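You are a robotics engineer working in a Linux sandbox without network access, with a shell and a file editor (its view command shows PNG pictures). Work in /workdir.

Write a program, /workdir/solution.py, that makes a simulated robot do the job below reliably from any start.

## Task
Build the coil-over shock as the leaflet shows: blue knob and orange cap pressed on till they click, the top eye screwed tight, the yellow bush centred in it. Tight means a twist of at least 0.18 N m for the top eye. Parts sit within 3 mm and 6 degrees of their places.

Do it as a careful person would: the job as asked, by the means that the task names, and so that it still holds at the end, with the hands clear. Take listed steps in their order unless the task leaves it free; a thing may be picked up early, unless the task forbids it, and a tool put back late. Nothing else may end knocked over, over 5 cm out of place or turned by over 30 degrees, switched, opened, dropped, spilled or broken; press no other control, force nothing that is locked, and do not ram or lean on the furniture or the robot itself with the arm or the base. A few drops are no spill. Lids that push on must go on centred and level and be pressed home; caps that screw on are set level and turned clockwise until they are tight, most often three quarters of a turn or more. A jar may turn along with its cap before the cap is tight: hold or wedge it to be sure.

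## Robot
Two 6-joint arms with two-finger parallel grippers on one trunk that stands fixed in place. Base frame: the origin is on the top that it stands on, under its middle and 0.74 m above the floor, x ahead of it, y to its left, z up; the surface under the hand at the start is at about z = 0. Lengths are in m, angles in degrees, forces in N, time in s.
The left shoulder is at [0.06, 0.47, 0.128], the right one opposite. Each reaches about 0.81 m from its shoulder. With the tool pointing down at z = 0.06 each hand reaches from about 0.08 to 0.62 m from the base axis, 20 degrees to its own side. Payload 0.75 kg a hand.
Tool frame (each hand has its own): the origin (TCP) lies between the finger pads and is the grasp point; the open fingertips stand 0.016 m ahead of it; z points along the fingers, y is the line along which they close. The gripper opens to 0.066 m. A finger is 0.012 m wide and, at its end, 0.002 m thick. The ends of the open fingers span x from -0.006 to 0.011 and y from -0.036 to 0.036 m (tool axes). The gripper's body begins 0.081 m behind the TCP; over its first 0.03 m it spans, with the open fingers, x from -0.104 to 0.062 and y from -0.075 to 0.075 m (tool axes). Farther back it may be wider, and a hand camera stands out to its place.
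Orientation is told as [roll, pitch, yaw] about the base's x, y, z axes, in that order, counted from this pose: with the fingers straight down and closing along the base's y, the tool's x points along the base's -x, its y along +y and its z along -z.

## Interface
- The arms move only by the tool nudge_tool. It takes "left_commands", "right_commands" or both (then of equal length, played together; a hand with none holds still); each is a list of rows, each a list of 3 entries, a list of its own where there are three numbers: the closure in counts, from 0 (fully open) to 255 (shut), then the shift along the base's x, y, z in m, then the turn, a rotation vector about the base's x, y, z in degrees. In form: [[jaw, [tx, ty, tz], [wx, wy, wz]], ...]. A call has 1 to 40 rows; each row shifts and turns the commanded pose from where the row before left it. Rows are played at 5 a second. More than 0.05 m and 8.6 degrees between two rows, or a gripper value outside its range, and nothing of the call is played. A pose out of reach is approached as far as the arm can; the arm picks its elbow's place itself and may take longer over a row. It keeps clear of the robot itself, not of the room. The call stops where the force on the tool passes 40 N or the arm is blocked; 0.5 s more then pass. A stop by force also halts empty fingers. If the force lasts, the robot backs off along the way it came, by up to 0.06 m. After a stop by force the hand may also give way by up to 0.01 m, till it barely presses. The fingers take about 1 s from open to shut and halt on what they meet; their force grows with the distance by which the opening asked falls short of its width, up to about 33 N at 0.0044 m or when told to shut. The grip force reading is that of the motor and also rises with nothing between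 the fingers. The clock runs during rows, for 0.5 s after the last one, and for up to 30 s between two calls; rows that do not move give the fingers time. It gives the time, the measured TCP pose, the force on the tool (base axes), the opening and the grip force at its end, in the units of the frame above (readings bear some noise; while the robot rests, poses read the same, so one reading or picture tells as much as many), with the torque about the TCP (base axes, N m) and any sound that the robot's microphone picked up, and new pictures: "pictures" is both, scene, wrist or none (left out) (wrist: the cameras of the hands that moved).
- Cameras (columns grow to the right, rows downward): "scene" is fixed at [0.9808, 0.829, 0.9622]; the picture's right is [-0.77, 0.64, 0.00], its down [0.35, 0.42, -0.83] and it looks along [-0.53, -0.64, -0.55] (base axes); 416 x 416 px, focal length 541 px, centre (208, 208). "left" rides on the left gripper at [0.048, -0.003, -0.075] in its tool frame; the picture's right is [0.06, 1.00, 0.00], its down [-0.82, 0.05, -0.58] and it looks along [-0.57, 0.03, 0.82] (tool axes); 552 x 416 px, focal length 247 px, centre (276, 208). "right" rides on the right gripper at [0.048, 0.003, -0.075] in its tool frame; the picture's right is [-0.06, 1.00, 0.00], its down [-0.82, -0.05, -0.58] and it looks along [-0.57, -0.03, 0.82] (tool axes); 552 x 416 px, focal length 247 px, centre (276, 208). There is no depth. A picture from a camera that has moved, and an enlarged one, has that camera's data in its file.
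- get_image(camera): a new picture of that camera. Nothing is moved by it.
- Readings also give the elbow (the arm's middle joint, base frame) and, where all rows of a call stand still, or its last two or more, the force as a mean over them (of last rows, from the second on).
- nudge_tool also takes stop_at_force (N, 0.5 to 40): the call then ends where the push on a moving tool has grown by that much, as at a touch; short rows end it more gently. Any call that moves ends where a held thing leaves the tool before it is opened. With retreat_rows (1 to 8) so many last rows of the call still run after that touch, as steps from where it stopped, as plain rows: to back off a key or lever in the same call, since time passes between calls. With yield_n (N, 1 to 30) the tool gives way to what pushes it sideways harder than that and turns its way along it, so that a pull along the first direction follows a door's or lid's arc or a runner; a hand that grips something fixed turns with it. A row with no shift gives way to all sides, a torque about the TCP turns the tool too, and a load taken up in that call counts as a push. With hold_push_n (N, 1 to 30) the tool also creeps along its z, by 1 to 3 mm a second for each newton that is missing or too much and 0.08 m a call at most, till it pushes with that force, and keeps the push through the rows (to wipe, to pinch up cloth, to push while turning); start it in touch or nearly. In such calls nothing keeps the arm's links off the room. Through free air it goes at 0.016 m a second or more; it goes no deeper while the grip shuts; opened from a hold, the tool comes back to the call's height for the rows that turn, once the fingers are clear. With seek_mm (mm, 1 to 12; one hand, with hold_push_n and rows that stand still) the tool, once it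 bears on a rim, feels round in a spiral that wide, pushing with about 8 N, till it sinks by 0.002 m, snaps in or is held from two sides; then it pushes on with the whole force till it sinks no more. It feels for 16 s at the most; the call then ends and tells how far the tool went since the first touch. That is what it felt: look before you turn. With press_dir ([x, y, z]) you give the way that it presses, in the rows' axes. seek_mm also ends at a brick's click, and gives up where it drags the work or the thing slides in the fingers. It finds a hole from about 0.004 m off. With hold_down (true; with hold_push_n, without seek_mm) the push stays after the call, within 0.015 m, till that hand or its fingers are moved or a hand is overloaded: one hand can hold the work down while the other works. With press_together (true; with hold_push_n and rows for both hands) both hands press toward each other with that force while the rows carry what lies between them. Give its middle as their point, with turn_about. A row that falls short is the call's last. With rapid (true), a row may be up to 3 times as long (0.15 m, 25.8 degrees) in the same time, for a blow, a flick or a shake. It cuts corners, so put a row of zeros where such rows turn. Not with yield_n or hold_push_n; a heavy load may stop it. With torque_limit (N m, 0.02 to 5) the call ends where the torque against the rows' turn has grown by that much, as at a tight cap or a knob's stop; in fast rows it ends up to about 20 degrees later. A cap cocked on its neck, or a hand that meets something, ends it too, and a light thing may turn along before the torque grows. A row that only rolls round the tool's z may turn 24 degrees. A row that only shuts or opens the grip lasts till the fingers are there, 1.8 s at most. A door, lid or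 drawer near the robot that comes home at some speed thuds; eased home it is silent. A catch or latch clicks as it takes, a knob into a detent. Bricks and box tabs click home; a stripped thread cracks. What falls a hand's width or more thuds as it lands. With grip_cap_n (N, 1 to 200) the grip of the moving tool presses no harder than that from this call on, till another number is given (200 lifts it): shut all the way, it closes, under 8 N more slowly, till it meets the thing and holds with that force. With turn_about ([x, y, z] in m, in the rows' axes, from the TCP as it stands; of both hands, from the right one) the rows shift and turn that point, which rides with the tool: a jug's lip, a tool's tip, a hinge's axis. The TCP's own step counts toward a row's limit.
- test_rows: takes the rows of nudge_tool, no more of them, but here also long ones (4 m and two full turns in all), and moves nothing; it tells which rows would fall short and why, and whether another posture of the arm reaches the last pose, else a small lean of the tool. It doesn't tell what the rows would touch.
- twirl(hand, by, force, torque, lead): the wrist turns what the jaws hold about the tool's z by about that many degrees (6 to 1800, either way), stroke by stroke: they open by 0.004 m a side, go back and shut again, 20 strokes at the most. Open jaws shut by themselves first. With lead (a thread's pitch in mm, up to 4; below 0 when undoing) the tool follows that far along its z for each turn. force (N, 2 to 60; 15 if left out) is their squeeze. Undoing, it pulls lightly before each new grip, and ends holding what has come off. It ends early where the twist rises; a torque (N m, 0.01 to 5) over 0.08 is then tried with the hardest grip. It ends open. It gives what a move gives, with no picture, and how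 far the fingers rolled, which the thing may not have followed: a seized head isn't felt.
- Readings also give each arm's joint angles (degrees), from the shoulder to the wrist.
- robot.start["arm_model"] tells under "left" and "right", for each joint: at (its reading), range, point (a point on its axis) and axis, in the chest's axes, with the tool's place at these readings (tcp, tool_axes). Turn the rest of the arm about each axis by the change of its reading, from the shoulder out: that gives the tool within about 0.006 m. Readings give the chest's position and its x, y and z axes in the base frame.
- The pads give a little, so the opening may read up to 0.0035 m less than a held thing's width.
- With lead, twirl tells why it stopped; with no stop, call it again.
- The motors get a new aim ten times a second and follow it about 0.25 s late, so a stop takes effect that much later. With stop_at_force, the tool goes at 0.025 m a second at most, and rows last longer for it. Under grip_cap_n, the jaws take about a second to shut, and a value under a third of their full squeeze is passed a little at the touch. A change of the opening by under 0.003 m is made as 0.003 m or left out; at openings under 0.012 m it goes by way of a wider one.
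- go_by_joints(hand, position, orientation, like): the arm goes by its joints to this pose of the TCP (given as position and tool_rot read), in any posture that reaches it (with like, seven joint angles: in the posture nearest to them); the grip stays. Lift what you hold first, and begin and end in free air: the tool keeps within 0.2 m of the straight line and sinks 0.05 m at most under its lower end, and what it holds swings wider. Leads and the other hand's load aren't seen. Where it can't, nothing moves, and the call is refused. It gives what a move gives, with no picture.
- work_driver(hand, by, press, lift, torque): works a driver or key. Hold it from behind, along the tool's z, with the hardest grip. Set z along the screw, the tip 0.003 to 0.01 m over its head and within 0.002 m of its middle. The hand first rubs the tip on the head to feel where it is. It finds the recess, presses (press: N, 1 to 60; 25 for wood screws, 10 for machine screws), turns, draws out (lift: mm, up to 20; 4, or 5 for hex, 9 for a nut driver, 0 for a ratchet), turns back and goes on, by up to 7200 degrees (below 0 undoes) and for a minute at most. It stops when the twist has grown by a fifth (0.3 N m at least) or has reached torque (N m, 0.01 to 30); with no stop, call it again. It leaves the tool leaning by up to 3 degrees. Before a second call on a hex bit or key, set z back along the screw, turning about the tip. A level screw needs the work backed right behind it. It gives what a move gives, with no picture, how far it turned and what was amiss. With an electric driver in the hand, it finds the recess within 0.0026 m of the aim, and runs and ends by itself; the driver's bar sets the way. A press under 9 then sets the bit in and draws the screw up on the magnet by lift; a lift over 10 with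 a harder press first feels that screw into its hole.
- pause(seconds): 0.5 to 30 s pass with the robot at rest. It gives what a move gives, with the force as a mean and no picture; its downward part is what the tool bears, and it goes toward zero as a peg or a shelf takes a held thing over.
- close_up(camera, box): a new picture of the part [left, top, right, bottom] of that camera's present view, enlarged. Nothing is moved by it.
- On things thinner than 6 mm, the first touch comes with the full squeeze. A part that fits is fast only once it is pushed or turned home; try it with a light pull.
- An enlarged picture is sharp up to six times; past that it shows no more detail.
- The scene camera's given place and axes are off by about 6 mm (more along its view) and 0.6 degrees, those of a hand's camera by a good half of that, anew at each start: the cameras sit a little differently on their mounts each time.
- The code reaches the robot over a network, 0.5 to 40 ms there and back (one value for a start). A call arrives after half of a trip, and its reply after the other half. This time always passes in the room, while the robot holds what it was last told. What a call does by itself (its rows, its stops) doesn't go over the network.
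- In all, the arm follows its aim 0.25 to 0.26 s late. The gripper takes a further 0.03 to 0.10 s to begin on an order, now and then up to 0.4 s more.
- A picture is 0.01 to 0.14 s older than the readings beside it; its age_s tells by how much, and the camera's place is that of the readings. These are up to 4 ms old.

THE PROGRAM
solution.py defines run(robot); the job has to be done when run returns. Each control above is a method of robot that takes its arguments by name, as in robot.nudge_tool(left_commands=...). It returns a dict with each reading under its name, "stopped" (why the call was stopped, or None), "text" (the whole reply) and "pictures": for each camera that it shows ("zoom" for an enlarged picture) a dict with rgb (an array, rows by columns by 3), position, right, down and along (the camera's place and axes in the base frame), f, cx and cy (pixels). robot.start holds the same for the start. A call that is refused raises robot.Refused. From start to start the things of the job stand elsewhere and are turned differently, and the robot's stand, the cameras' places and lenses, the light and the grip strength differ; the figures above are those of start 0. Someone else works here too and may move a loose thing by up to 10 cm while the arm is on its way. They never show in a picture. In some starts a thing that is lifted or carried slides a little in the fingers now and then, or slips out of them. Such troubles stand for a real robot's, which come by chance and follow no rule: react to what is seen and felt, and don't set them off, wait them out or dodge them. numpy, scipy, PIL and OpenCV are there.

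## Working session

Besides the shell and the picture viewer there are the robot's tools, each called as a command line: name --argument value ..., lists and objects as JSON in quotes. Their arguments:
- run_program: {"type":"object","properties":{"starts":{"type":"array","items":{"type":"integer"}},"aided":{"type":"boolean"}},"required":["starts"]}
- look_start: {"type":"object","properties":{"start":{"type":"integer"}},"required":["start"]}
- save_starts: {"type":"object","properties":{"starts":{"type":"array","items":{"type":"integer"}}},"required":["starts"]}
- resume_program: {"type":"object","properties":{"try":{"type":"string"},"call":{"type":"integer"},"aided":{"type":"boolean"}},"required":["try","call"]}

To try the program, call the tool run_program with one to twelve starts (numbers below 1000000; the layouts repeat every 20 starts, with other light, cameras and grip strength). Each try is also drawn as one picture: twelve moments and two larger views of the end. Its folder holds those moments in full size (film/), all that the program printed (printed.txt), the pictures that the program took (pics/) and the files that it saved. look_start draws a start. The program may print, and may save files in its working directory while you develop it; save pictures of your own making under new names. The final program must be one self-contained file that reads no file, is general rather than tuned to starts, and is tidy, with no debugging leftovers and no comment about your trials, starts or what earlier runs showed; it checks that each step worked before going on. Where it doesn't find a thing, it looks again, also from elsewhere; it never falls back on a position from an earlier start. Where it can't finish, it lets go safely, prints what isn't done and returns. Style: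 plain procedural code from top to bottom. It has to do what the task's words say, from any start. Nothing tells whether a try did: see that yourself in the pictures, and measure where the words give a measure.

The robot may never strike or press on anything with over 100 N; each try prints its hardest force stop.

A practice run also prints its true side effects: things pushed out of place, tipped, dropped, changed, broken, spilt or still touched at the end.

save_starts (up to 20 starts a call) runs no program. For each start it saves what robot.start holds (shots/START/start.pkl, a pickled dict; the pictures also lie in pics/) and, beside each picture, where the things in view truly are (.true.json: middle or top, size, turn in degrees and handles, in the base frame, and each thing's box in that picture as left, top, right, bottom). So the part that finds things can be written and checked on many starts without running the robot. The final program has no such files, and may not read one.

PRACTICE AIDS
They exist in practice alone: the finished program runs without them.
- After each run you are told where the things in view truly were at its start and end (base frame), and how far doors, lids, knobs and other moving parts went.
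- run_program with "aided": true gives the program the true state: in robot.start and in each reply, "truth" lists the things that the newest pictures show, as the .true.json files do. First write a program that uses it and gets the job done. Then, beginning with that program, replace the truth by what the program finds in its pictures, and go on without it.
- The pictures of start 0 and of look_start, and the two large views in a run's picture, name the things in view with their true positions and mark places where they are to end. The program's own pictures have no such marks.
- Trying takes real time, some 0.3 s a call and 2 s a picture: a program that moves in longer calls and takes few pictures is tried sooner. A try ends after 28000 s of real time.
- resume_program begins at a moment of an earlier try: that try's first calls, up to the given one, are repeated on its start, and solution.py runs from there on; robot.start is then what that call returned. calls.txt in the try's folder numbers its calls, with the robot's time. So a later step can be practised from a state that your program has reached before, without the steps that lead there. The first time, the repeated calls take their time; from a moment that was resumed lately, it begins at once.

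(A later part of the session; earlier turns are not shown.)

```bash
cd /workdir && cat src/p5*.py
```

```text
# ---------------------------------------------------------------------------------------------
# Keeping clear: routes and grasps
# ---------------------------------------------------------------------------------------------

def skin(solids, step):
    """Points along the edges of convex solids."""
    lines = [line for solid in solids for line in solid['lines']]
    return np.vstack([np.linspace(a, b, int(norm(b - a) / step) + 2) for a, b in lines])


FINGER_SKIN = skin(FINGER_SOLIDS, 12 * MM)
PALM_SKIN = np.r_[
    grid([-24, 0, 24], np.linspace(-75, 75, 15), [-68, -111]),
    grid([45, 62], np.linspace(-30, 30, 6), [-81, -105, -130]),
    grid([-45, -65], np.linspace(-25, 25, 6), [-84, -110, -135]),
    grid([-85, -104], np.linspace(-25, 25, 6), [-93, -115, -135])] * MM
POLE = np.array([-0.12, 0, 1.0])
ARM_BASE = [(0.06, 0.106, 0.05), (0.06, 0.093, 0.088), (0.06, 0.078, 0.19),
            (-0.03, 0.07, 0.085), (-0.095, 0.075, 0.085)]


def facing(azimuth, tilt):
    """The tool's orientation with its fingers tilted from straight down towards an azimuth."""
    return rz(azimuth) @ ry(np.pi - tilt)


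def surroundings(w, but=()):
    """What stands about: upright cylinders (x, y, radius, top), the jig, the leaflet's distance."""
    jig = jig_pose(w['x'])
    flask = apply(jig, RESERVOIR)
    posts = [[*jig[:2, 3], r, top] for r, top in ((0.03, 0.052), (0.021, 0.083),
                                                  (0.0165, 0.166), (0.013, BODY_TOP),
                                                  (0.006, ROD_TIP))]
    posts += [[*flask[:2], 0.018, 0.123], [*flask[:2], 0.004, STEM_TOP], [0, 0, 0.052, 0.06],
              [*(flask + jig[:3, 3])[:2] / 2, 0.025, 0.078]]
    posts += [[*bolt[:2], 0.008, 0.0135] for bolt in apply(jig, BOLTS)]
    posts += [[x, SHOULDER[hand][1], r, top] for hand in HANDS for x, r, top in ARM_BASE]
    posts += [[*apply(w['board'], peg)[:2], PARTS[name]['peg'], 0.027]
              for name, peg in PEGS.items() if name not in but]
    for name, T in {**w['loose'], **w['mounted']}.items():
        if name not in but:
            ends = apply(T, np.outer([0.5, 0, 1], UP) * PARTS[name]['height'])
            radius, slant = PARTS[name]['radius'], np.sin(lean(T))
            posts += [[*end[:2], radius, ends[:, 2].max() + radius * slant]
                      for end in (ends if slant > 0.2 else ends[:1])]
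    return dict(posts=np.array(posts), jig=inv(jig), board=inv(w['board']), leaflet=w['leaflet'])


def off_posts(around, points):
    x, y, radius, top = around['posts'].T
    return np.maximum(np.hypot(points[:, :1] - x, points[:, 1:2] - y) - radius,
                      points[:, 2:] - top).min(1)


def room_for(around, points, grazing=1):
    """How far each point is from its surroundings. Its height above the table, the board and the
    jig's plate counts so many times over."""
    local, scale = apply(around['jig'], points), [1, 1, grazing]
    return np.min([off_posts(around, points), points[:, 2] * grazing,
                   ((abs(local - PLATE_MIDDLE) - PLATE) * scale).max(1),
                   ((abs(apply(around['board'], points)) - BOARD) * scale).max(1),
                   np.maximum(0.86 * (around['leaflet'] + 0.6 * local[:, 2] - local[:, 1]),
                              local[:, 2] - 0.275),
                   norm(np.cross(points, unit(POLE))) - 0.03], 0)


def clearance(w, around, hand, q, width, load=np.zeros((0, 3)), grazing=1):
    """How far the arm, and the points of a load given in its tool frame, are from all else."""
    T = tool_pose(hand, q, w['x'])
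    finger = FINGER_SKIN + [0, width / 2, 0]
    _, _, elbow, wrist, _, _ = chain(hand, q)[1]
    links = np.r_[np.linspace(elbow, wrist, 8), np.linspace(wrist, apply(T, -0.12 * UP), 4)]
    return min(room_for(around, apply(T, np.r_[finger, finger * [1, -1, 1]]), grazing).min(),
               room_for(around, apply(T, np.r_[PALM_SKIN, load])).min(),
               room_for(around, links).min() - 0.04)


def was_refused(arm, q):
    return any(abs(q - refused).max() < 12 * DEG for refused in arm['refused'])


def load_points(name, grip):
    """The outline of a held part, in the tool frame."""
    part = PARTS[name]
    rim = np.array([rz(a)[:, 0] for a in np.arange(16) * np.pi / 8]) * part['radius']
    levels = np.linspace(0, part['height'], 2 + int(part['height'] / 0.03))
    return apply(grip, np.vstack([rim + level * UP for level in levels]))


def waypoints(w, hand, ends, count):
    """Postures to go by: above both ends, and at random between them with any load upright."""
    found = []
    for q in ends:
        for _ in range(7):
            q = joints_for(w, hand, shifted(tool_pose(hand, q, w['x']), 0.04 * UP), q)
            found.append(q)
    for mix, scatter in RNG.random((count, 2)):
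        q = [mix, 1 - mix] @ ends + scatter * RNG.normal(size=6) * [0.5, 0.6, 0.5, 0.3, 0.5, 0.5]
        if w[hand]['held']:
            T = tool_pose(hand, q, w['x'])
            righting = np.cross((T @ grip_pose(w[hand], w['x']))[:3, 2], UP)
            q = joints_for(w, hand, nudged(T, np.r_[0, 0, 0, righting]), q)
        found.append(q)
    return [q for q in found if within_limits(q) and abs(q[4]) > 8 * DEG]


def shortest_way(hand, stops, allowed):
    """The shortest series of stops from the first to the second by allowed postures, or None."""
    cost = norm((stops[:, None] - stops) * [1, 1, 1, 0.5, 0.5, 0.3]) + 0.15
    checked = set()
    for _ in range(400):
        before, way = dijkstra(cost, indices=0, return_predecessors=True)[1], [1]
        if before[1] < 0:
            break
        while way[0]:
            way.insert(0, before[way[0]])
        for a, b in sorted(set(zip(way, way[1:])) - checked):
            if not all(map(allowed, RNG.permutation(between(hand, stops[a], stops[b], 0.02)))):
                cost[a, b] = cost[b, a] = np.inf
                break
            checked.add((a, b))
        else:
            return stops[way]
    return None


def route(w, hand, goal, margin=0.022):
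    """Postures that lead to a goal clear of everything, or None. As far as it can be, a load is
    carried upright, low and over the middle of the table."""
    arm, around, ends = w[hand], surroundings(w), np.array([w[hand]['q'], goal])
    load = load_points(arm['held'], grip_pose(arm, w['x'])) if arm['held'] else PALM_SKIN[:0]
    tight = [clearance(w, around, hand, q, arm['width'], load) - 3 * MM for q in ends]
    if tight[1] < -3 * MM or was_refused(arm, goal):
        return None

    def exposure(q):
        if not arm['held']:
            return np.zeros(3)
        T = tool_pose(hand, q, w['x']) @ grip_pose(arm, w['x'])
        return np.array([lean(T), abs(apply(around['jig'], T[:3, 3])[1]), T[2, 3]])

    def allowed(q):
        need = min(margin, *(tight + 0.015 * norm(ends - q)))
        return ((exposure(q) < limits).all() and (norm(q - ends[0]) < 0.4 or not was_refused(arm, q))
                and clearance(w, around, hand, q, arm['width'], load) > need)

    for count, *leeway in ((0, 12, 20, 30), (150, 12, 20, 30), (300, 15, 30, 200),
                           (300, 25, 60, 300), (300, 180, 300, 400)):
        limits = np.max([[0, 0.1, 0.12], *map(exposure, ends)], 0) + np.r_[DEG, MM, MM] * leeway
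        stops = [*ends, *filter(allowed, waypoints(w, hand, ends, count))]
        way = shortest_way(hand, np.array(stops), allowed)
        if way is not None:
            note('route', count, leeway, len(way))
            return [q for a, b in zip(way, way[1:])
                    for q in np.linspace(a, b, int(abs(b - a).max() / (50 * DEG)) + 2)[1:]]
    return None


def go(w, hand, T):
    """Take the tool to a pose in free air. False if there is no way, or its load got lost."""
    goal = posture(hand, T, w['x'])
    for _ in range(4):
        path = None if goal is None or load_lost(w[hand]) else route(w, hand, goal)
        note('travel', hand, T[:3, 3], 'NO WAY' if path is None else (len(path), goal / DEG))
        if path is None:
            break
        if all(swing(w, hand, q) for q in path):
            return True
    return False


def park(w, hand):
    T = pose(facing(0, 0), SHOULDER[hand] * [1, 1, 0] + [0.24, 0, 0.32])
    return norm(tool(w, hand)[:3, 3] - T[:3, 3]) < 0.03 or go(w, hand, T)


def travel(w, hand, T):
    """Go to a pose, with the other arm out of the way."""
    return park(w, HANDS[hand == 'left']) and go(w, hand, T)


def grasp_pose(foot, azimuth, tilt, low):
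    """The tool's pose with the fingertips beside an upright part, so high above its foot."""
    R = facing(azimuth, tilt)
    contact = R @ [(5 + 5 * np.clip(tilt / (30 * DEG), -1, 1)) * MM, 0, 15 * MM]
    return pose(R, foot + [-contact[0], -contact[1], low - (FINGERTIP @ R[2]).min()])


def backed(T, distance, up=0.0):
    """A tool pose drawn back along the fingers, and raised."""
    return shifted(T, up * UP - distance * T[:3, 2])


def room_along(w, around, hand, poses, width):
    """The tool's clearance at each pose of a series, as far as the arm can follow them; and how
    awkward its posture gets."""
    q = posture(hand, poses[0], w['x'])
    rooms, strain = [], 0
    for T in poses if q is not None else []:
        before, q = q, joints_for(w, hand, T, q)
        miss = gap(T, tool_pose(hand, q, w['x']))
        if (norm(miss[:3]) > MM or norm(miss[3:]) > 1.5 * DEG or abs(q - before).max() > 30 * DEG
                or not within_limits(q) or was_refused(w[hand], q)):
            break
        rooms.append(clearance(w, around, hand, q, width, grazing=25))
        strain = max(strain, abs(q[3]) + abs(q[5]) / 2 + 4 * max(0, 0.95 - q[2]))
    return np.r_[rooms, np.full(len(poses) - len(rooms), -1.0)], strain


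def opening_for(name):
    return min(OPEN, PARTS[name]['width'] + 0.022)


def grasp_of(name, T, across, tilt, low):
    """The tool's pose that takes a part at T: the fingers close across it in about the given
    direction, tilted to its axis. The bush is taken by its rear end."""
    if T[2, 2] < -0.7:
        T, low = turned_over(name, T), min(low, 1.5 * MM)
    spin = heading(across @ T[:3, :3]) - np.pi / 2
    if name in ('eye', 'bush'):
        spin -= wrap(spin, np.pi / 2)
    return T @ grasp_pose(-12 * MM * (name == 'bush') * rz(spin)[:, 0], spin, tilt, low)


def release_of(name, grip, spot, azimuth):
    """The tool's pose that has a held part on a spot of the table, or just above it, and as
    nearly upright as the hand's body allows."""
    load = np.r_[load_points(name, grip), FINGERTIP + MM * UP]
    for tilt in np.linspace(np.arctan2(-grip[0, 2], -grip[2, 2]), 0, 60):
        R = facing(azimuth, tilt)
        palm, foot = (PALM_SKIN @ R[2]).min() - 0.012, (load @ R[2]).min()
        if palm > foot - 0.02 * ramp(lean(pose(R) @ grip), 30 * DEG, 60 * DEG):
            break
    return pose(R, spot - np.r_[(R @ middle_of(name, grip))[:2], min(palm, foot)])


def easiest(w, hand, name, grasps):
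    """Of several tool poses at a part, how easy the easiest is to come to and to leave, and that
    pose; or None."""
    around, found = surroundings(w, [name]), []
    for grasp in grasps:
        if apply(grasp, np.r_[PALM_SKIN, FINGERTIP])[:, 2].min() > 0:
            poses = [backed(grasp, 0.04, 0.005), backed(grasp, 0.02), grasp, backed(grasp, 0, 0.03)]
            rooms, strain = room_along(w, around, hand, poses, opening_for(name))
            if rooms.min() > 3 * MM:
                ease = min(rooms.min() / 0.012, 1) - 0.15 * strain - abs(grasp[2, 1])
                found.append((ease + RNG.normal() * 0.02, grasp))
    return max(found, key=lambda option: option[0], default=None)


def plan_grasp(w, hand, name, T, tilt):
    """The easiest way for a hand to take a part at T with its fingers tilted so, or None."""
    spins = heading(T[2]) + np.arange(32) * np.pi / 16
    if name in ('eye', 'bush'):
        spins = np.array([90, 270] + [0, 180] * (name == 'eye')) * DEG
    for low in np.unique(np.maximum(PARTS[name]['low'], [-1, MM, 2.5 * MM])):
        best = easiest(w, hand, name, [grasp_of(name, T, T[:3, :3] @ rz(spin)[:, 1], tilt, low)
                                       for spin in spins])
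        if best and best[0] > 0.15:
            return dict(hand=hand, across=best[1][:3, 1], tilt=tilt, low=low, ease=best[0],
                        grip=inv(best[1]) @ T)
    return None


def plan_fetch(w, name, T):
    """The grasp with which a part at T can be mounted; None if that is too hard."""
    upright = lean(T) < 45 * DEG
    return plan_grasp(w, w[PARTS[name]['arm']], name, T, PARTS[name]['tilt']) if upright else None


def free_places(w, hand, name, start, grip):
    """Tool poses, the handiest first, in which a hand can set down a part that is now at start,
    such that it can be fetched well."""
    spots = np.r_[[start[:3, 3] * [1, 1, 0]],
                  grid(np.arange(0.03, 0.335, 0.03), np.arange(-0.39, 0.4, 0.03), [0])]
    room = room_for(surroundings(w, [name]), spots + MM * UP, 100) - PARTS[name]['radius']
    awkward = sum(abs(norm(spots - SHOULDER[h]) - 0.38) for h in (hand, w[PARTS[name]['arm']]))
    awkward += 0.5 * norm(spots - spots[0]) - 2 * np.minimum(room, 0.06)
    awkward[0] = -1
    order = np.argsort(awkward)
    release = release_of(name, grip, 0 * UP, 0)
    for spot in spots[order[room[order] > 0.012 + 0.02 * lean(release @ grip)]][:40]:
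        best = easiest(w, hand, name, [pose(rz(azimuth), spot) @ release
                                       for azimuth in np.arange(24) * np.pi / 12])
        if best and best[0] > 0.4:
            again = plan_fetch(w, name, pose(rz(heading((best[1] @ grip)[:3, 0])), spot))
            if again and again['ease'] > 0.55:
                yield best[1]


def plan_staging(w, name):
    """A grasp with which a part can be stood in a better place, the more upright the better."""
    start = w['loose'][name]
    tilts = np.array([25, 10, 40, -2, -10, -18, -30, -40, 50, 58, -50, -60, 75, -75, 90, -90]) * DEG
    options = [(T, tilt) for tilt in tilts
               for T in [start] + [turned_over(name, start)] * (name in REVERSIBLE)
               if T is start or abs(T[2, 2]) < 0.7]

    def left_leaning(option):
        grip = inv(grasp_of(name, option[0], option[0][:3, 1], option[1], MM)) @ option[0]
        return round(lean(release_of(name, grip, 0 * UP, 0) @ grip) / (8 * DEG))

    for T, tilt in sorted(options, key=left_leaning):
        for hand in sorted(HANDS, key=lambda hand: norm(T[:3, 3] - SHOULDER[hand])):
            plan = plan_grasp(w, hand, name, T, tilt)
            if plan and next(free_places(w, hand, name, T, plan['grip']), None) is not None:
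                w['loose'][name] = T
                return plan
    return None


def seat_of(w, name, level=None):
    """The pose of a part's foot at a level of its way home, which runs down this pose's z axis."""
    start = pose(place=apply(jig_pose(w['x']), RESERVOIR * (name == 'knob')))
    if name == 'bush':
        start = pose(w['mounted']['eye'][:3, :3] @ rz(w['side']) @ SIDEWAYS,
                     place_of(w, 'eye') + EYE_MIDDLE)
    return start @ pose(place=UP * (PARTS[name]['level'] if level is None else level))


def place_of(w, name, level=None):
    return seat_of(w, name, level)[:3, 3]


def tool_on(seat, hold, azimuth):
    """The tool's pose that puts a foot, which has the pose hold in the tool frame, on a seat."""
    return seat @ pose(rz(azimuth + np.pi / 2 - heading(hold[1, :3]))) @ inv(hold)


def plan_descent(w, hand, name, hold, top, end, width):
    """The cost and azimuth of the best way to lower a part from the top level towards the end,
    and the level to which the hand gets; or None."""
    around = surroundings(w, [name] + ['eye'] * (name == 'bush'))
    levels = end + (top - end) * np.linspace(1, 0, 2 + int((top - end) / 0.012)) ** 1.5
    radial = heading(apply(inv(seat_of(w, name)), SHOULDER[hand])) + np.pi
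    plans = []
    for azimuth in radial + np.arange(-180, 180, 10) * DEG:
        poses = [tool_on(seat_of(w, name, level), hold, azimuth) for level in levels]
        rooms, strain = room_along(w, around, hand, poses, width)
        count = np.argmin(np.r_[rooms, 0] > 4 * MM)
        if count:
            cost = (levels[count - 1] - end) / 0.02 + 0.3 * strain
            cost -= 50 * min(rooms[:count].min(), 0.008)
            cost += 0.1 * norm(gap(poses[0], tool(w, hand))[3:])
            plans.append((cost, azimuth, levels[count - 1]))
    return min(plans, default=None)
```

```bash
cd /workdir && cat src/p6*.py src/p7*.py
```

```text
# ---------------------------------------------------------------------------------------------
# Finding the jig and the parts
# ---------------------------------------------------------------------------------------------

def jig_by_colours(view):
    """The jig's place and yaw, roughly: a dark plate with brass bolts, blue jaws, a gold flask."""
    around = np.r_[grid(np.linspace(-55, 151, 8), [-67, 67], [0]),
                   grid([-60, 156], np.linspace(-50, 50, 4), [0])]
    cues = [('dark', grid(np.linspace(-25, 120, 6), [-44, 44], [10]), 1),
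            ('dark', grid([-37, 133], [-20, 0, 20], [10]), 0.5),
            ('dark', grid([0], [0], np.linspace(100, 150, 4)), 0.5),
            ('gold', grid([85], [-10, 0, 10], np.linspace(65, 110, 4)), 1),
            ('gold', grid([-36, 132], [-44, 44], [13]), 1),
            ('blue', grid([-12, 12], [-18, 18], [22, 37]), 1), ('pale', around, 1)]
    places = grid(np.arange(0.08, 0.3, 0.003), np.arange(-0.18, 0.18, 0.003), [0])
    found = []
    for yaw in (90 * DEG, -90 * DEG):
        score = 0
        for colour, points, weight in cues:
            uv = project(view, places[:, None] + MM * points @ rz(yaw).T)[0]
            score = score + weight * sample(layer(view, colour), uv).mean(1)
        found.append((score.max(), [*places[score.argmax(), :2], yaw]))
    return max(found)[1]


def screens(w, jig=True, but=()):
    """The shapes and poses of what is on the jig, and of the jig itself or else the held part."""
    found = [(SHAPE[name], T) for name, T in w['mounted'].items() if name not in but]
    if jig:
        return found + [(JIG, jig_pose(w['x']))]
    return found + [(SHAPE[w[hand]['held']], held_pose(w, hand)) for hand in HANDS if w[hand]['held']]


def convincing(found):
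    return bool(found) and found['score'] > 0.42 and found['surprise'] < 30 and found['count'] > 20


def sight_jig(w, view, tries=2, hiding=()):
    """Correct the model by the jig as this view shows it. False if it doesn't show it well."""
    found = sight(w, refresh(w, view, hiding), JIG, jig_pose, spread(0.25, 0.08), tries)
    good = bool(found) and found['score'] > 0.55 and found['surprise'] < 40 and found['count'] > 50
    show(w, view, 'jig', JIG, found, good)
    if good:
        learn(w, view, found)
    return good


def sight_fingers(w, view):
    """Correct the camera's mount by where it shows the fingers."""
    view['screens'] = []
    found = sight(w, view, finger_outline(view['width']),
                  lambda x: tool_pose(view['camera'], view['q'], x), spread(0.3, 0.3))
    show(w, view, 'fingers', finger_outline(view['width']), found, found and found['score'] > 0.6)
    if found and found['score'] > 0.6 and found['surprise'] < 25:
        learn(w, view, found)


def calibrate(w, views):
    """Fit the model to the first views, the clearest first. Gives the views that agreed."""
    def clarity(view):
        found = sight(w, refresh(w, view), JIG, jig_pose, spread(0.25, 0.08), 4)
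        return found['rank'] + 0.05 * np.log(found['count']) if found else 0

    views = sorted(views, key=clarity, reverse=True)
    agreed = []
    for tries in (4, 1):
        w['doubt'] = np.diag(ERRORS ** 2)
        for view in views:
            if view['camera'] in HANDS:
                sight_fingers(w, view)
        agreed = [view for view in views if sight_jig(w, view, tries)]
    return agreed


def look_around(w, hand):
    """Pictures of the arm's half of the table from above, the jig in most of them."""
    towards = heading(jig_pose(w['x'])[:3, 3] - SHOULDER[hand])
    inward, views = np.sign(towards), []
    for aside, out, height, tilt, roll in ((-30, 0.22, 0.3, -12, 20), (-20, 0.36, 0.31, 5, -25),
                                           (0, 0.3, 0.31, 35, 0), (8, 0.33, 0.31, 5, 30),
                                           (0, 0.2, 0.3, -15, 0)):
        turn = towards + inward * aside * DEG
        place = SHOULDER[hand] * [1, 1, 0] + rz(turn) @ [out, 0, height]
        if travel(w, hand, pose(facing(turn, tilt * DEG) @ rz(inward * roll * DEG), place)):
            views.append(look(w, hand))
    return views


def survey(w):
    """Look over the table with every camera, and find the jig roughly."""
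    for hand in HANDS:
        swing(w, hand, w[hand]['q'])
        park(w, hand)
    scene = look(w, 'scene')
    w['x'][SLOT['jig']] = jig_by_colours(scene)
    closer = look(w, 'scene', apply(jig_pose(w['x']), [0.04, 0, 0.12]), 0.2)
    sight_jig(w, closer, 4)
    w['near'], w['far'] = HANDS if np.sin(w['x'][SLOT['jig']][2]) < 0 else HANDS[::-1]
    return [scene, closer] + look_around(w, w['near']) + look_around(w, w['far'])


NO_MATCH = dict(T=None, score=0, evidence=0)
STEP = 4 * MM
TABLE = grid(np.arange(140) * STEP - 0.12, np.arange(250) * STEP - 0.5, [0]).reshape(140, 250, 3)


def rough_maps(view, name, poses, places, possible):
    """How well a part's round stand-in matches the view, in each of the poses and at each place of
    a grid; 0 where it is hidden."""
    shape = stand_in(name)[0]
    scores = np.zeros((len(poses), *places.shape[:2]))
    tops = places + UP * min(PARTS[name]['height'], 0.055)
    seen = possible.copy()
    seen[possible] = unhidden(view, tops[possible])
    near = cv2.dilate(layer(view, shape[0]['colour']), np.ones((21, 21)))
    tinted = seen & (sample(near, project(view, tops)[0]) > 0.4)
    for i, j in grid(range(0, len(places), 20), range(0, places.shape[1], 20), [0])[:, :2]:
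        tile = np.s_[int(i):int(i) + 20, int(j):int(j) + 20]
        feet = places[tile][tinted[tile]]
        for lie, score in zip(poses, scores) if len(feet) else ():
            T = shifted(lie, feet[norm(feet - feet.mean(0)).argmin()])
            edges = visible_edges(dict(view, screens=[]), shape, T)
            if len(edges['points']) > 10:
                uv = project(view, feet[:, None] + apply(lie, edges['points']))[0]
                normals = picture_edges(view, edges, T)[1]
                score[tile][tinted[tile]] = support(view, edges, normals, uv, 'coarse')
    return np.where(seen, scores - 0.2, 0)


def match_maps(views, name, poses, level, possible=np.ones(TABLE.shape[:2], bool)):
    """How well the views show a part on this level, in each pose and at each place of the table."""
    return sum(rough_maps(view, name, poses, TABLE + level * UP, possible) for view in views)


def find_board(views):
    """The pose of the board on whose pegs four of the parts are kept."""
    maps = {name: match_maps(views, name, [pose()], peg[2])[0].astype(np.float32)
            for name, peg in PEGS.items()}
    found = []
    for yaw in np.arange(0, 360, 2) * DEG:
        cells = {name: (TABLE + rz(yaw) @ peg - TABLE[0, 0]) / STEP for name, peg in PEGS.items()}
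        score = sum(sample(maps[name], cells[name][..., 1::-1]) for name in PEGS)
        found.append((score.max(), yaw, score.argmax()))
    _, yaw, cell = max(found)
    return pose(rz(yaw), TABLE.reshape(-1, 3)[cell])


def footings(w, name, places):
    """The levels on which a part may rest, each with whether that is so at the places."""
    local = apply(inv(w['board']), places)[..., :2]
    on_board = (abs(local) < BOARD[:2]).all(-1)
    on_plate = (abs(apply(inv(jig_pose(w['x'])), places) - PLATE_MIDDLE) < PLATE)[..., :2].all(-1)
    found = [(0, ~on_board & ~on_plate), (BOARD[2], on_board), (PLATE[2], on_plate)]
    if name in PEGS:
        found.append((PEGS[name][2], norm(local - PEGS[name][:2]) < 0.016))
    return found


def is_flat(T):
    return abs(T[2, 2]) == 1


def at_rest(w, name, T):
    """A fitted pose, made exact where the part nearly touches its footing, or lies nearly flat."""
    if name in REVERSIBLE and T[2, 2] < -0.5:
        T = turned_over(name, T)
    middle, bottom = middle_of(name, T), lowest(name, T)
    levels = [0] + [level for level, here in footings(w, name, middle) if here]
    level = min(levels, key=lambda level: abs(level - bottom))
    if abs(level - bottom) > 6 * MM:
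        return T
    if abs(T[2, 2]) < np.cos(5 * DEG):
        return shifted(T, (level - bottom) * UP)
    flat = pose(rz(heading(T[:3, 1]) - np.pi / 2), [*middle[:2], level])
    return flat if T[2, 2] > 0 else turned_over(name, flat)


def slack_for(name, T, mm, degrees):
    """How far a loose part may be from T: its middle sideways, and its axis by so many degrees."""
    frame = np.kron(np.diag([1, 0]), np.eye(3)) + np.kron(np.diag([0, 1]), T[:3, :3])
    frame[:3, 3:] = np.cross(np.eye(3), middle_of(name, T) - T[:3, 3]) @ T[:3, :3]
    turns = [0.4 + degrees, 0.4 + degrees * (name != 'bush'), 18 if name in STAND_IN else 0.01]
    return frame @ spread([mm, mm, 0.4 + 0.4 * degrees], turns) @ frame.T


def sight_loose(w, view, name, poses, mm, degrees):
    """The best fit of a loose part near one of the poses, turned any way about its axis."""
    starts = [T @ pose(rz(spin)) for T in poses for spin in stand_in(name)[1]]
    return best_of(sight(w, view, shape_at(name, T), lambda x: T, slack_for(name, T, mm, degrees), 1)
                   for T in starts)


def evidence(found):
    """How much of a picture a fit explains, less what it claims in vain."""
    return found['count'] * max(0, found['rank'] - 0.7) if found and found['tint'] > 0.3 else 0


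def agreement(w, views, name, poses, degrees):
    """The pose, near one of those given, on which the three closest views agree best; with its
    score, and the evidence for it."""
    middle = middle_of(name, poses[0])
    views = sorted((view for view in views if unhidden(view, middle[None])[0]),
                   key=lambda view: norm(view['T'][:3, 3] - middle) / view['f'])[:3]
    matches = [NO_MATCH]
    for first in views[:2]:
        fits = [sight_loose(w, first, name, [T], 4, degrees) for T in poses]
        for found in sorted(filter(evidence, fits), key=evidence)[-2:]:
            seen = []
            for view in [view for view in views if view is not first] + [first]:
                T = found['T']
                slack = np.linalg.inv(found['info'] + np.linalg.inv(found['cov'])) + spread(1, 0.3)
                seen.append(sight(w, view, shape_at(name, T), lambda x: T, slack, 1))
                found = seen[-1] if evidence(seen[-1]) else found
            ranks = sorted(other['rank'] if evidence(other) else 0.5 for other in seen)
            matches.append(dict(T=at_rest(w, name, found['T']), score=np.mean(ranks[-2:]),
                                evidence=sum(map(evidence, seen))))
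            note('     agree', name, np.array(ranks), matches[-1]['evidence'], middle_of(name, found['T']) * 1e3, lean(found['T']) / DEG)
    return max(matches, key=lambda match: match['evidence'])


def search(w, name, views, fallen, astray=()):
    """The best match for a loose part. Unless it may have fallen, it stands on the table. It isn't
    where other parts are, but for those that are astray."""
    poses, around = lies(name) if fallen else [pose()], surroundings(w, [name, *astray])
    peaks = []
    for level, possible in footings(w, name, TABLE)[:4 if fallen else 1]:
        scores = match_maps(views, name, poses, level, possible)
        for i, j in zip(*best_peaks(scores.max(0), 12)):
            foot, best = TABLE[i, j] + level * UP, np.argsort(-scores[:, i, j])[:4]
            if scores[best[0], i, j] > 0 and off_posts(around, TABLE[i, j:j + 1]) > 4 * MM:
                peaks.append((scores[best[0], i, j], [shifted(poses[k], foot) for k in best]))
    peaks.sort(key=lambda peak: -peak[0])
    matches = [NO_MATCH]
    for rough, near in peaks[:3]:
        if rough > 0.6 * peaks[0][0]:
            match = agreement(w, views, name, near, 8 * fallen)
            matches.append(dict(match, score=match['score'] - 0.3 * (1 - rough / peaks[0][0])))
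            note('  candidate', name, middle_of(name, near[0]) * 1e3, rough, matches[-1]['score'])
    return max(matches, key=lambda match: match['score'])


def find_parts(w, views):
    """Find all the loose parts, the most striking first, and how far off the leaflet must be."""
    views = [refresh(w, view, screens(w)) for view in views]
    note_views(w, 'survey', views)
    w['board'] = find_board(views)
    note('board', w['board'][:3, 3] * 1e3, heading(w['board'][:3, 0]) / DEG)
    w['loose'] = {name: w['board'] @ pose(place=peg) for name, peg in PEGS.items()}
    for name in ('spring', 'cap', 'ring', 'helper', 'knob', 'cone', 'coupler', 'perch'):
        match = search(w, name, views, False)
        note('found', name, match['score'], match['T'] is not None and match['T'][:3, 3] * 1e3)
        if match['score'] > 0.9:
            w['loose'][name] = match['T']
    feet = apply(inv(jig_pose(w['x'])), [T[:3, 3] for T in w['loose'].values()])
    w['leaflet'] = max(0.15, feet[:, 1].max() + 0.06)


def look_closely(w, hand, name):
    """Bring a loose part's pose up to date with the hand's camera. False if it isn't there."""
    T = w['loose'][name]
    view = refresh(w, look(w, hand), screens(w))
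    degrees = 0 if is_flat(T) else 3
    if name in ('helper', 'spring'):
        found = sight_loose(w, view, name, [T], 4, degrees)
    else:
        found = sight(w, view, shape_at(name, T), lambda x: T, slack_for(name, T, 4, degrees), 1)
    show(w, view, name, SHAPE[name], found, convincing(found))
    if convincing(found):
        seen = learn(w, view, found)
        if is_flat(T):
            seen[2, 3] = T[2, 3]
        w['loose'][name] = at_rest(w, name, seen)
    return convincing(found)


def look_above(w, spot, radius):
    """Pictures of all within a radius of a spot: two from above it, one from the scene camera."""
    hand = min(HANDS, key=lambda hand: norm(spot - SHOULDER[hand]))
    set_jaws(w, hand, OPEN)
    views = []
    for aside in (-35, 35):
        for tilt, distance in ((-10, 0.2), (5, 0.2), (-25, 0.2), (20, 0.2), (-10, 0.3), (-40, 0.25)):
            R = facing(heading(spot - SHOULDER[hand]) + aside * DEG, tilt * DEG)
            if travel(w, hand, pose(R, spot - R @ ry(-30 * DEG)[:, 2] * distance)):
                views.append(look(w, hand, spot, radius))
                break
    park(w, hand)
    return [refresh(w, view, screens(w)) for view in views + [look(w, 'scene', spot, radius)]]


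def is_astray(w, name, views):
    """Whether a loose part is missing from its place in views that should show it."""
    T = w['loose'][name]
    fits = [sight_loose(w, view, name, [T], 2, 0) for view in views
            if unhidden(view, middle_of(name, T)[None])[0]]
    return bool(fits) and not any(convincing(found) and found['rank'] > 0.9 for found in fits)


def find_again(w, name, spot=None):
    """Look for a part, however it may lie: near a spot, if one is given, then all over the table.
    What is found is checked from close by. Parts near the spot may have been pushed, too."""
    for hand in [None] * (spot is not None) + [w['near'], w['far']]:
        if hand:
            views = look_around(w, hand) + [look(w, 'scene')]
            views, astray = [refresh(w, view, screens(w)) for view in views], []
        else:
            views = look_above(w, spot, 0.24)
            astray = [other for other, T in w['loose'].items()
                      if norm((T[:3, 3] - spot)[:2]) < 0.15 and is_astray(w, other, views)]
        note_views(w, 'wide ' + name, views)
        for other in astray:
            match = search(w, other, views, True, astray)
            note('astray', other, match['score'], match['score'] and middle_of(other, match['T']) * 1e3)
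            if match['score'] > 1:
                w['loose'][other] = match['T']
        matches = [search(w, name, views, True, astray), search_way(w, name, views)]
        for match in sorted(matches, key=lambda match: -match['score']):
            if match['score'] > 0.8 and confirm(w, name, match['T']):
                return True
    return False


def search_way(w, name, views):
    """The best match for a part that has stuck on its way home."""
    if name == 'bush':
        return NO_MATCH
    levels = np.arange(PARTS[name]['ledge'] + 0.006, PARTS[name]['rest'], -0.012)
    return agreement(w, views, name, [seat_of(w, name, level) for level in levels], 15)


def closest_match(w, name, views, T):
    """The best match for a part in close views of about the pose T. Lying flat is the likeliest."""
    middle = middle_of(name, T)
    flat = pose(place=[*middle[:2], max(level for level, here in footings(w, name, middle) if here)])
    free = agreement(w, views, name, [T, turned_over(name, T)], 8)
    match = agreement(w, views, name, [flat, turned_over(name, flat)], 0)
    return match if match['evidence'] > 0.88 * free['evidence'] else free


def confirm(w, name, T):
    """Look closely at what seems to be a part, and note how it lies. False if it is none."""
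    views = look_above(w, middle_of(name, T), 0.04 + PARTS[name]['height'] / 2)
    note_views(w, 'close ' + name, views)
    match = closest_match(w, name, views, T)
    note('found again', name, match['score'], match['score'] and (middle_of(name, match['T']) * 1e3, lean(match['T']) / DEG))
    if match['score'] > 0.95:
        w['loose'][name] = match['T']
    return match['score'] > 0.95
# ---------------------------------------------------------------------------------------------
# Taking parts, and setting them down
# ---------------------------------------------------------------------------------------------

SOFT_GRIP = 6  # N, under which the cone stays round


def holder(w):
    return next((hand for hand in HANDS if w[hand]['held']), None)


def held_pose(w, hand, x=None):
    x = w['x'] if x is None else x
    return tool_pose(hand, w[hand]['q'], x) @ grip_pose(w[hand], x)


def loosen_grip(w, mm, degrees):
    """Allow for the held part's having moved in the fingers."""
    name = w[holder(w)]['held']
    w['doubt'][SLOT['grip'], SLOT['grip']] += spread(mm, np.array([1, 1, name in STAND_IN]) * degrees)


def sight_held(w, hand, view):
    """Correct the grip by the held part as this view shows it. False if it doesn't show it."""
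    name = w[hand]['held']
    refresh(w, view, screens(w))
    found = sight(w, view, SHAPE[name], lambda x: held_pose(w, hand, x), spread(0.2, 0.2), 3)
    if view['camera'] == hand and not (convincing(found) and found['surprise'] < 12):
        loosen_grip(w, 4, 7)
        found = sight(w, view, SHAPE[name], lambda x: held_pose(w, hand, x), spread(0.2, 0.2), 6)
    show(w, view, 'held ' + name, SHAPE[name], found, convincing(found))
    if convincing(found):
        learn(w, view, found)
    return convincing(found)


def grip(w, hand, name):
    """Shut the fingers on a part; they open again unless they stop at about its width."""
    w[hand]['gripped'] = set_jaws(w, hand, 0, SOFT_GRIP if name == 'cone' else 200)
    good = 0.45 * PARTS[name]['width'] < w[hand]['gripped'] < PARTS[name]['width'] + 3 * MM
    if not good:
        set_jaws(w, hand, opening_for(name))
    return good


def start_holding(w, hand, name, T):
    """Count a part, gripped while it had the pose T, as held midway between the fingers."""
    w[hand].update(held=name, grip=inv(tool(w, hand)) @ T)
    w[hand]['grip'][1, 3] = 0
    w['x'][SLOT['grip']] = w['doubt'][SLOT['grip']] = w['doubt'][:, SLOT['grip']] = 0
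    loosen_grip(w, 1.5, 2.5)


def let_go(w, hand):
    """Open the fingers and draw the hand back; gives where the part was left."""
    name, T = w[hand]['held'], held_pose(w, hand)
    set_jaws(w, hand, min(OPEN, w[hand]['width'] + 0.015))
    w[hand]['held'] = None
    slide(w, hand, backed(tool(w, hand), 0.04, 0.005), 0.008)
    return T


def pick(w, name, plan):
    """Look at a loose part from close by, take it and lift it. False if that failed."""
    hand, arm = plan['hand'], w[plan['hand']]

    def grasp():
        return grasp_of(name, w['loose'][name], plan['across'], plan['tilt'], plan['low'])

    set_jaws(w, hand, opening_for(name))
    start = backed(grasp(), 0.04, 0.005)
    if not travel(w, hand, start):
        return False
    for distance, tolerance in ((0.02, 2 * MM), (0.004, 1.2 * MM)):
        good = (look_closely(w, hand, name) and norm(gap(grasp(), tool(w, hand))[3:]) < 25 * DEG
                and settle(w, hand, backed(grasp(), distance), tolerance))
        if not good:
            break
    for distance in (0, 1.5 * MM, 3 * MM) if good else ():
        settle(w, hand, backed(grasp(), distance), tries=3)
        good = grip(w, hand, name)
        note('gripped', name, arm['gripped'], gap(tool(w, hand), grasp()) * [1e3, 1e3, 1e3, 57, 57, 57])
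        if good or arm['gripped'] < PARTS[name]['width']:
            break
    if not good:
        slide(w, hand, start)
        return False
    if name == 'bush':
        w['loose'][name][:3, :3] = rz(heading(-grasp()[:3, 1]))
    start_holding(w, hand, name, w['loose'].pop(name))
    if is_threaded(w, name, held_pose(w, hand)):
        azimuth = azimuth_of(w, hand, 0)
        for level in (held_offset(w, hand)[2, 3] + 6 * MM, top_of_way(name)):
            lower(w, hand, level, azimuth, 0.004)
    else:
        slide(w, hand, backed(tool(w, hand), 0, 0.032), 0.006)
    return not load_lost(arm) and sight_held(w, hand, look(w, hand))


def hold_of(w, hand):
    """The pose of the held part's foot in the tool frame."""
    return grip_pose(w[hand], w['x']) @ LEADING_END[w[hand]['held']]


def has_slid(w, hand):
    """Whether the held part hangs too low in the fingers to be carried safely."""
    part = PARTS[w[hand]['held']]
    tips = apply(inv(grip_pose(w[hand], w['x'])), FINGERTIP)[:, 2].min()
    return tips > max(part['low'], MM) + max(3.2 * MM, 0.08 * part['height'])


def set_down(w, hand):
    """Stand the held part on the table, where it can be fetched well. One that can't be turned
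    upright is left to tip over the rest of the way. False if there's no way."""
    name = w[hand]['held']
    for T in free_places(w, hand, name, held_pose(w, hand), grip_pose(w[hand], w['x'])):
        spot = middle_of(name, T @ grip_pose(w[hand], w['x'])) * [1, 1, 0]
        note('set down', name, spot, lean(T @ grip_pose(w[hand], w['x'])) / DEG)
        if travel(w, hand, shifted(T, 0.03 * UP)):
            break
    else:
        return False
    loosen_grip(w, 1, 2)
    sight_held(w, hand, look(w, hand))
    T = release_of(name, grip_pose(w[hand], w['x']), spot, heading(T[:3, 1]) - np.pi / 2)
    settle(w, hand, shifted(T, 0.008 * UP), 2 * MM)
    slide(w, hand, shifted(T, -0.002 * UP), 0.003)
    T = let_go(w, hand)
    if lean(T) < 12 * DEG:
        w['loose'][name] = pose(rz(heading(T[:3, 0])), T[:3, 3] * [1, 1, 0])
    else:
        find_again(w, name, spot)
    return True


def make_room(w, name):
    """Move away the loose part that is most in the way of another."""
    def hindrance(other):
        return PARTS[other]['height'] - norm(w['loose'][other][:3, 3] - w['loose'][name][:3, 3])

    other = max(set(w['loose']) - {name}, key=hindrance, default=None)
    plan = other and plan_staging(w, other)
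    return bool(plan) and pick(w, other, plan) and set_down(w, plan['hand'])
```

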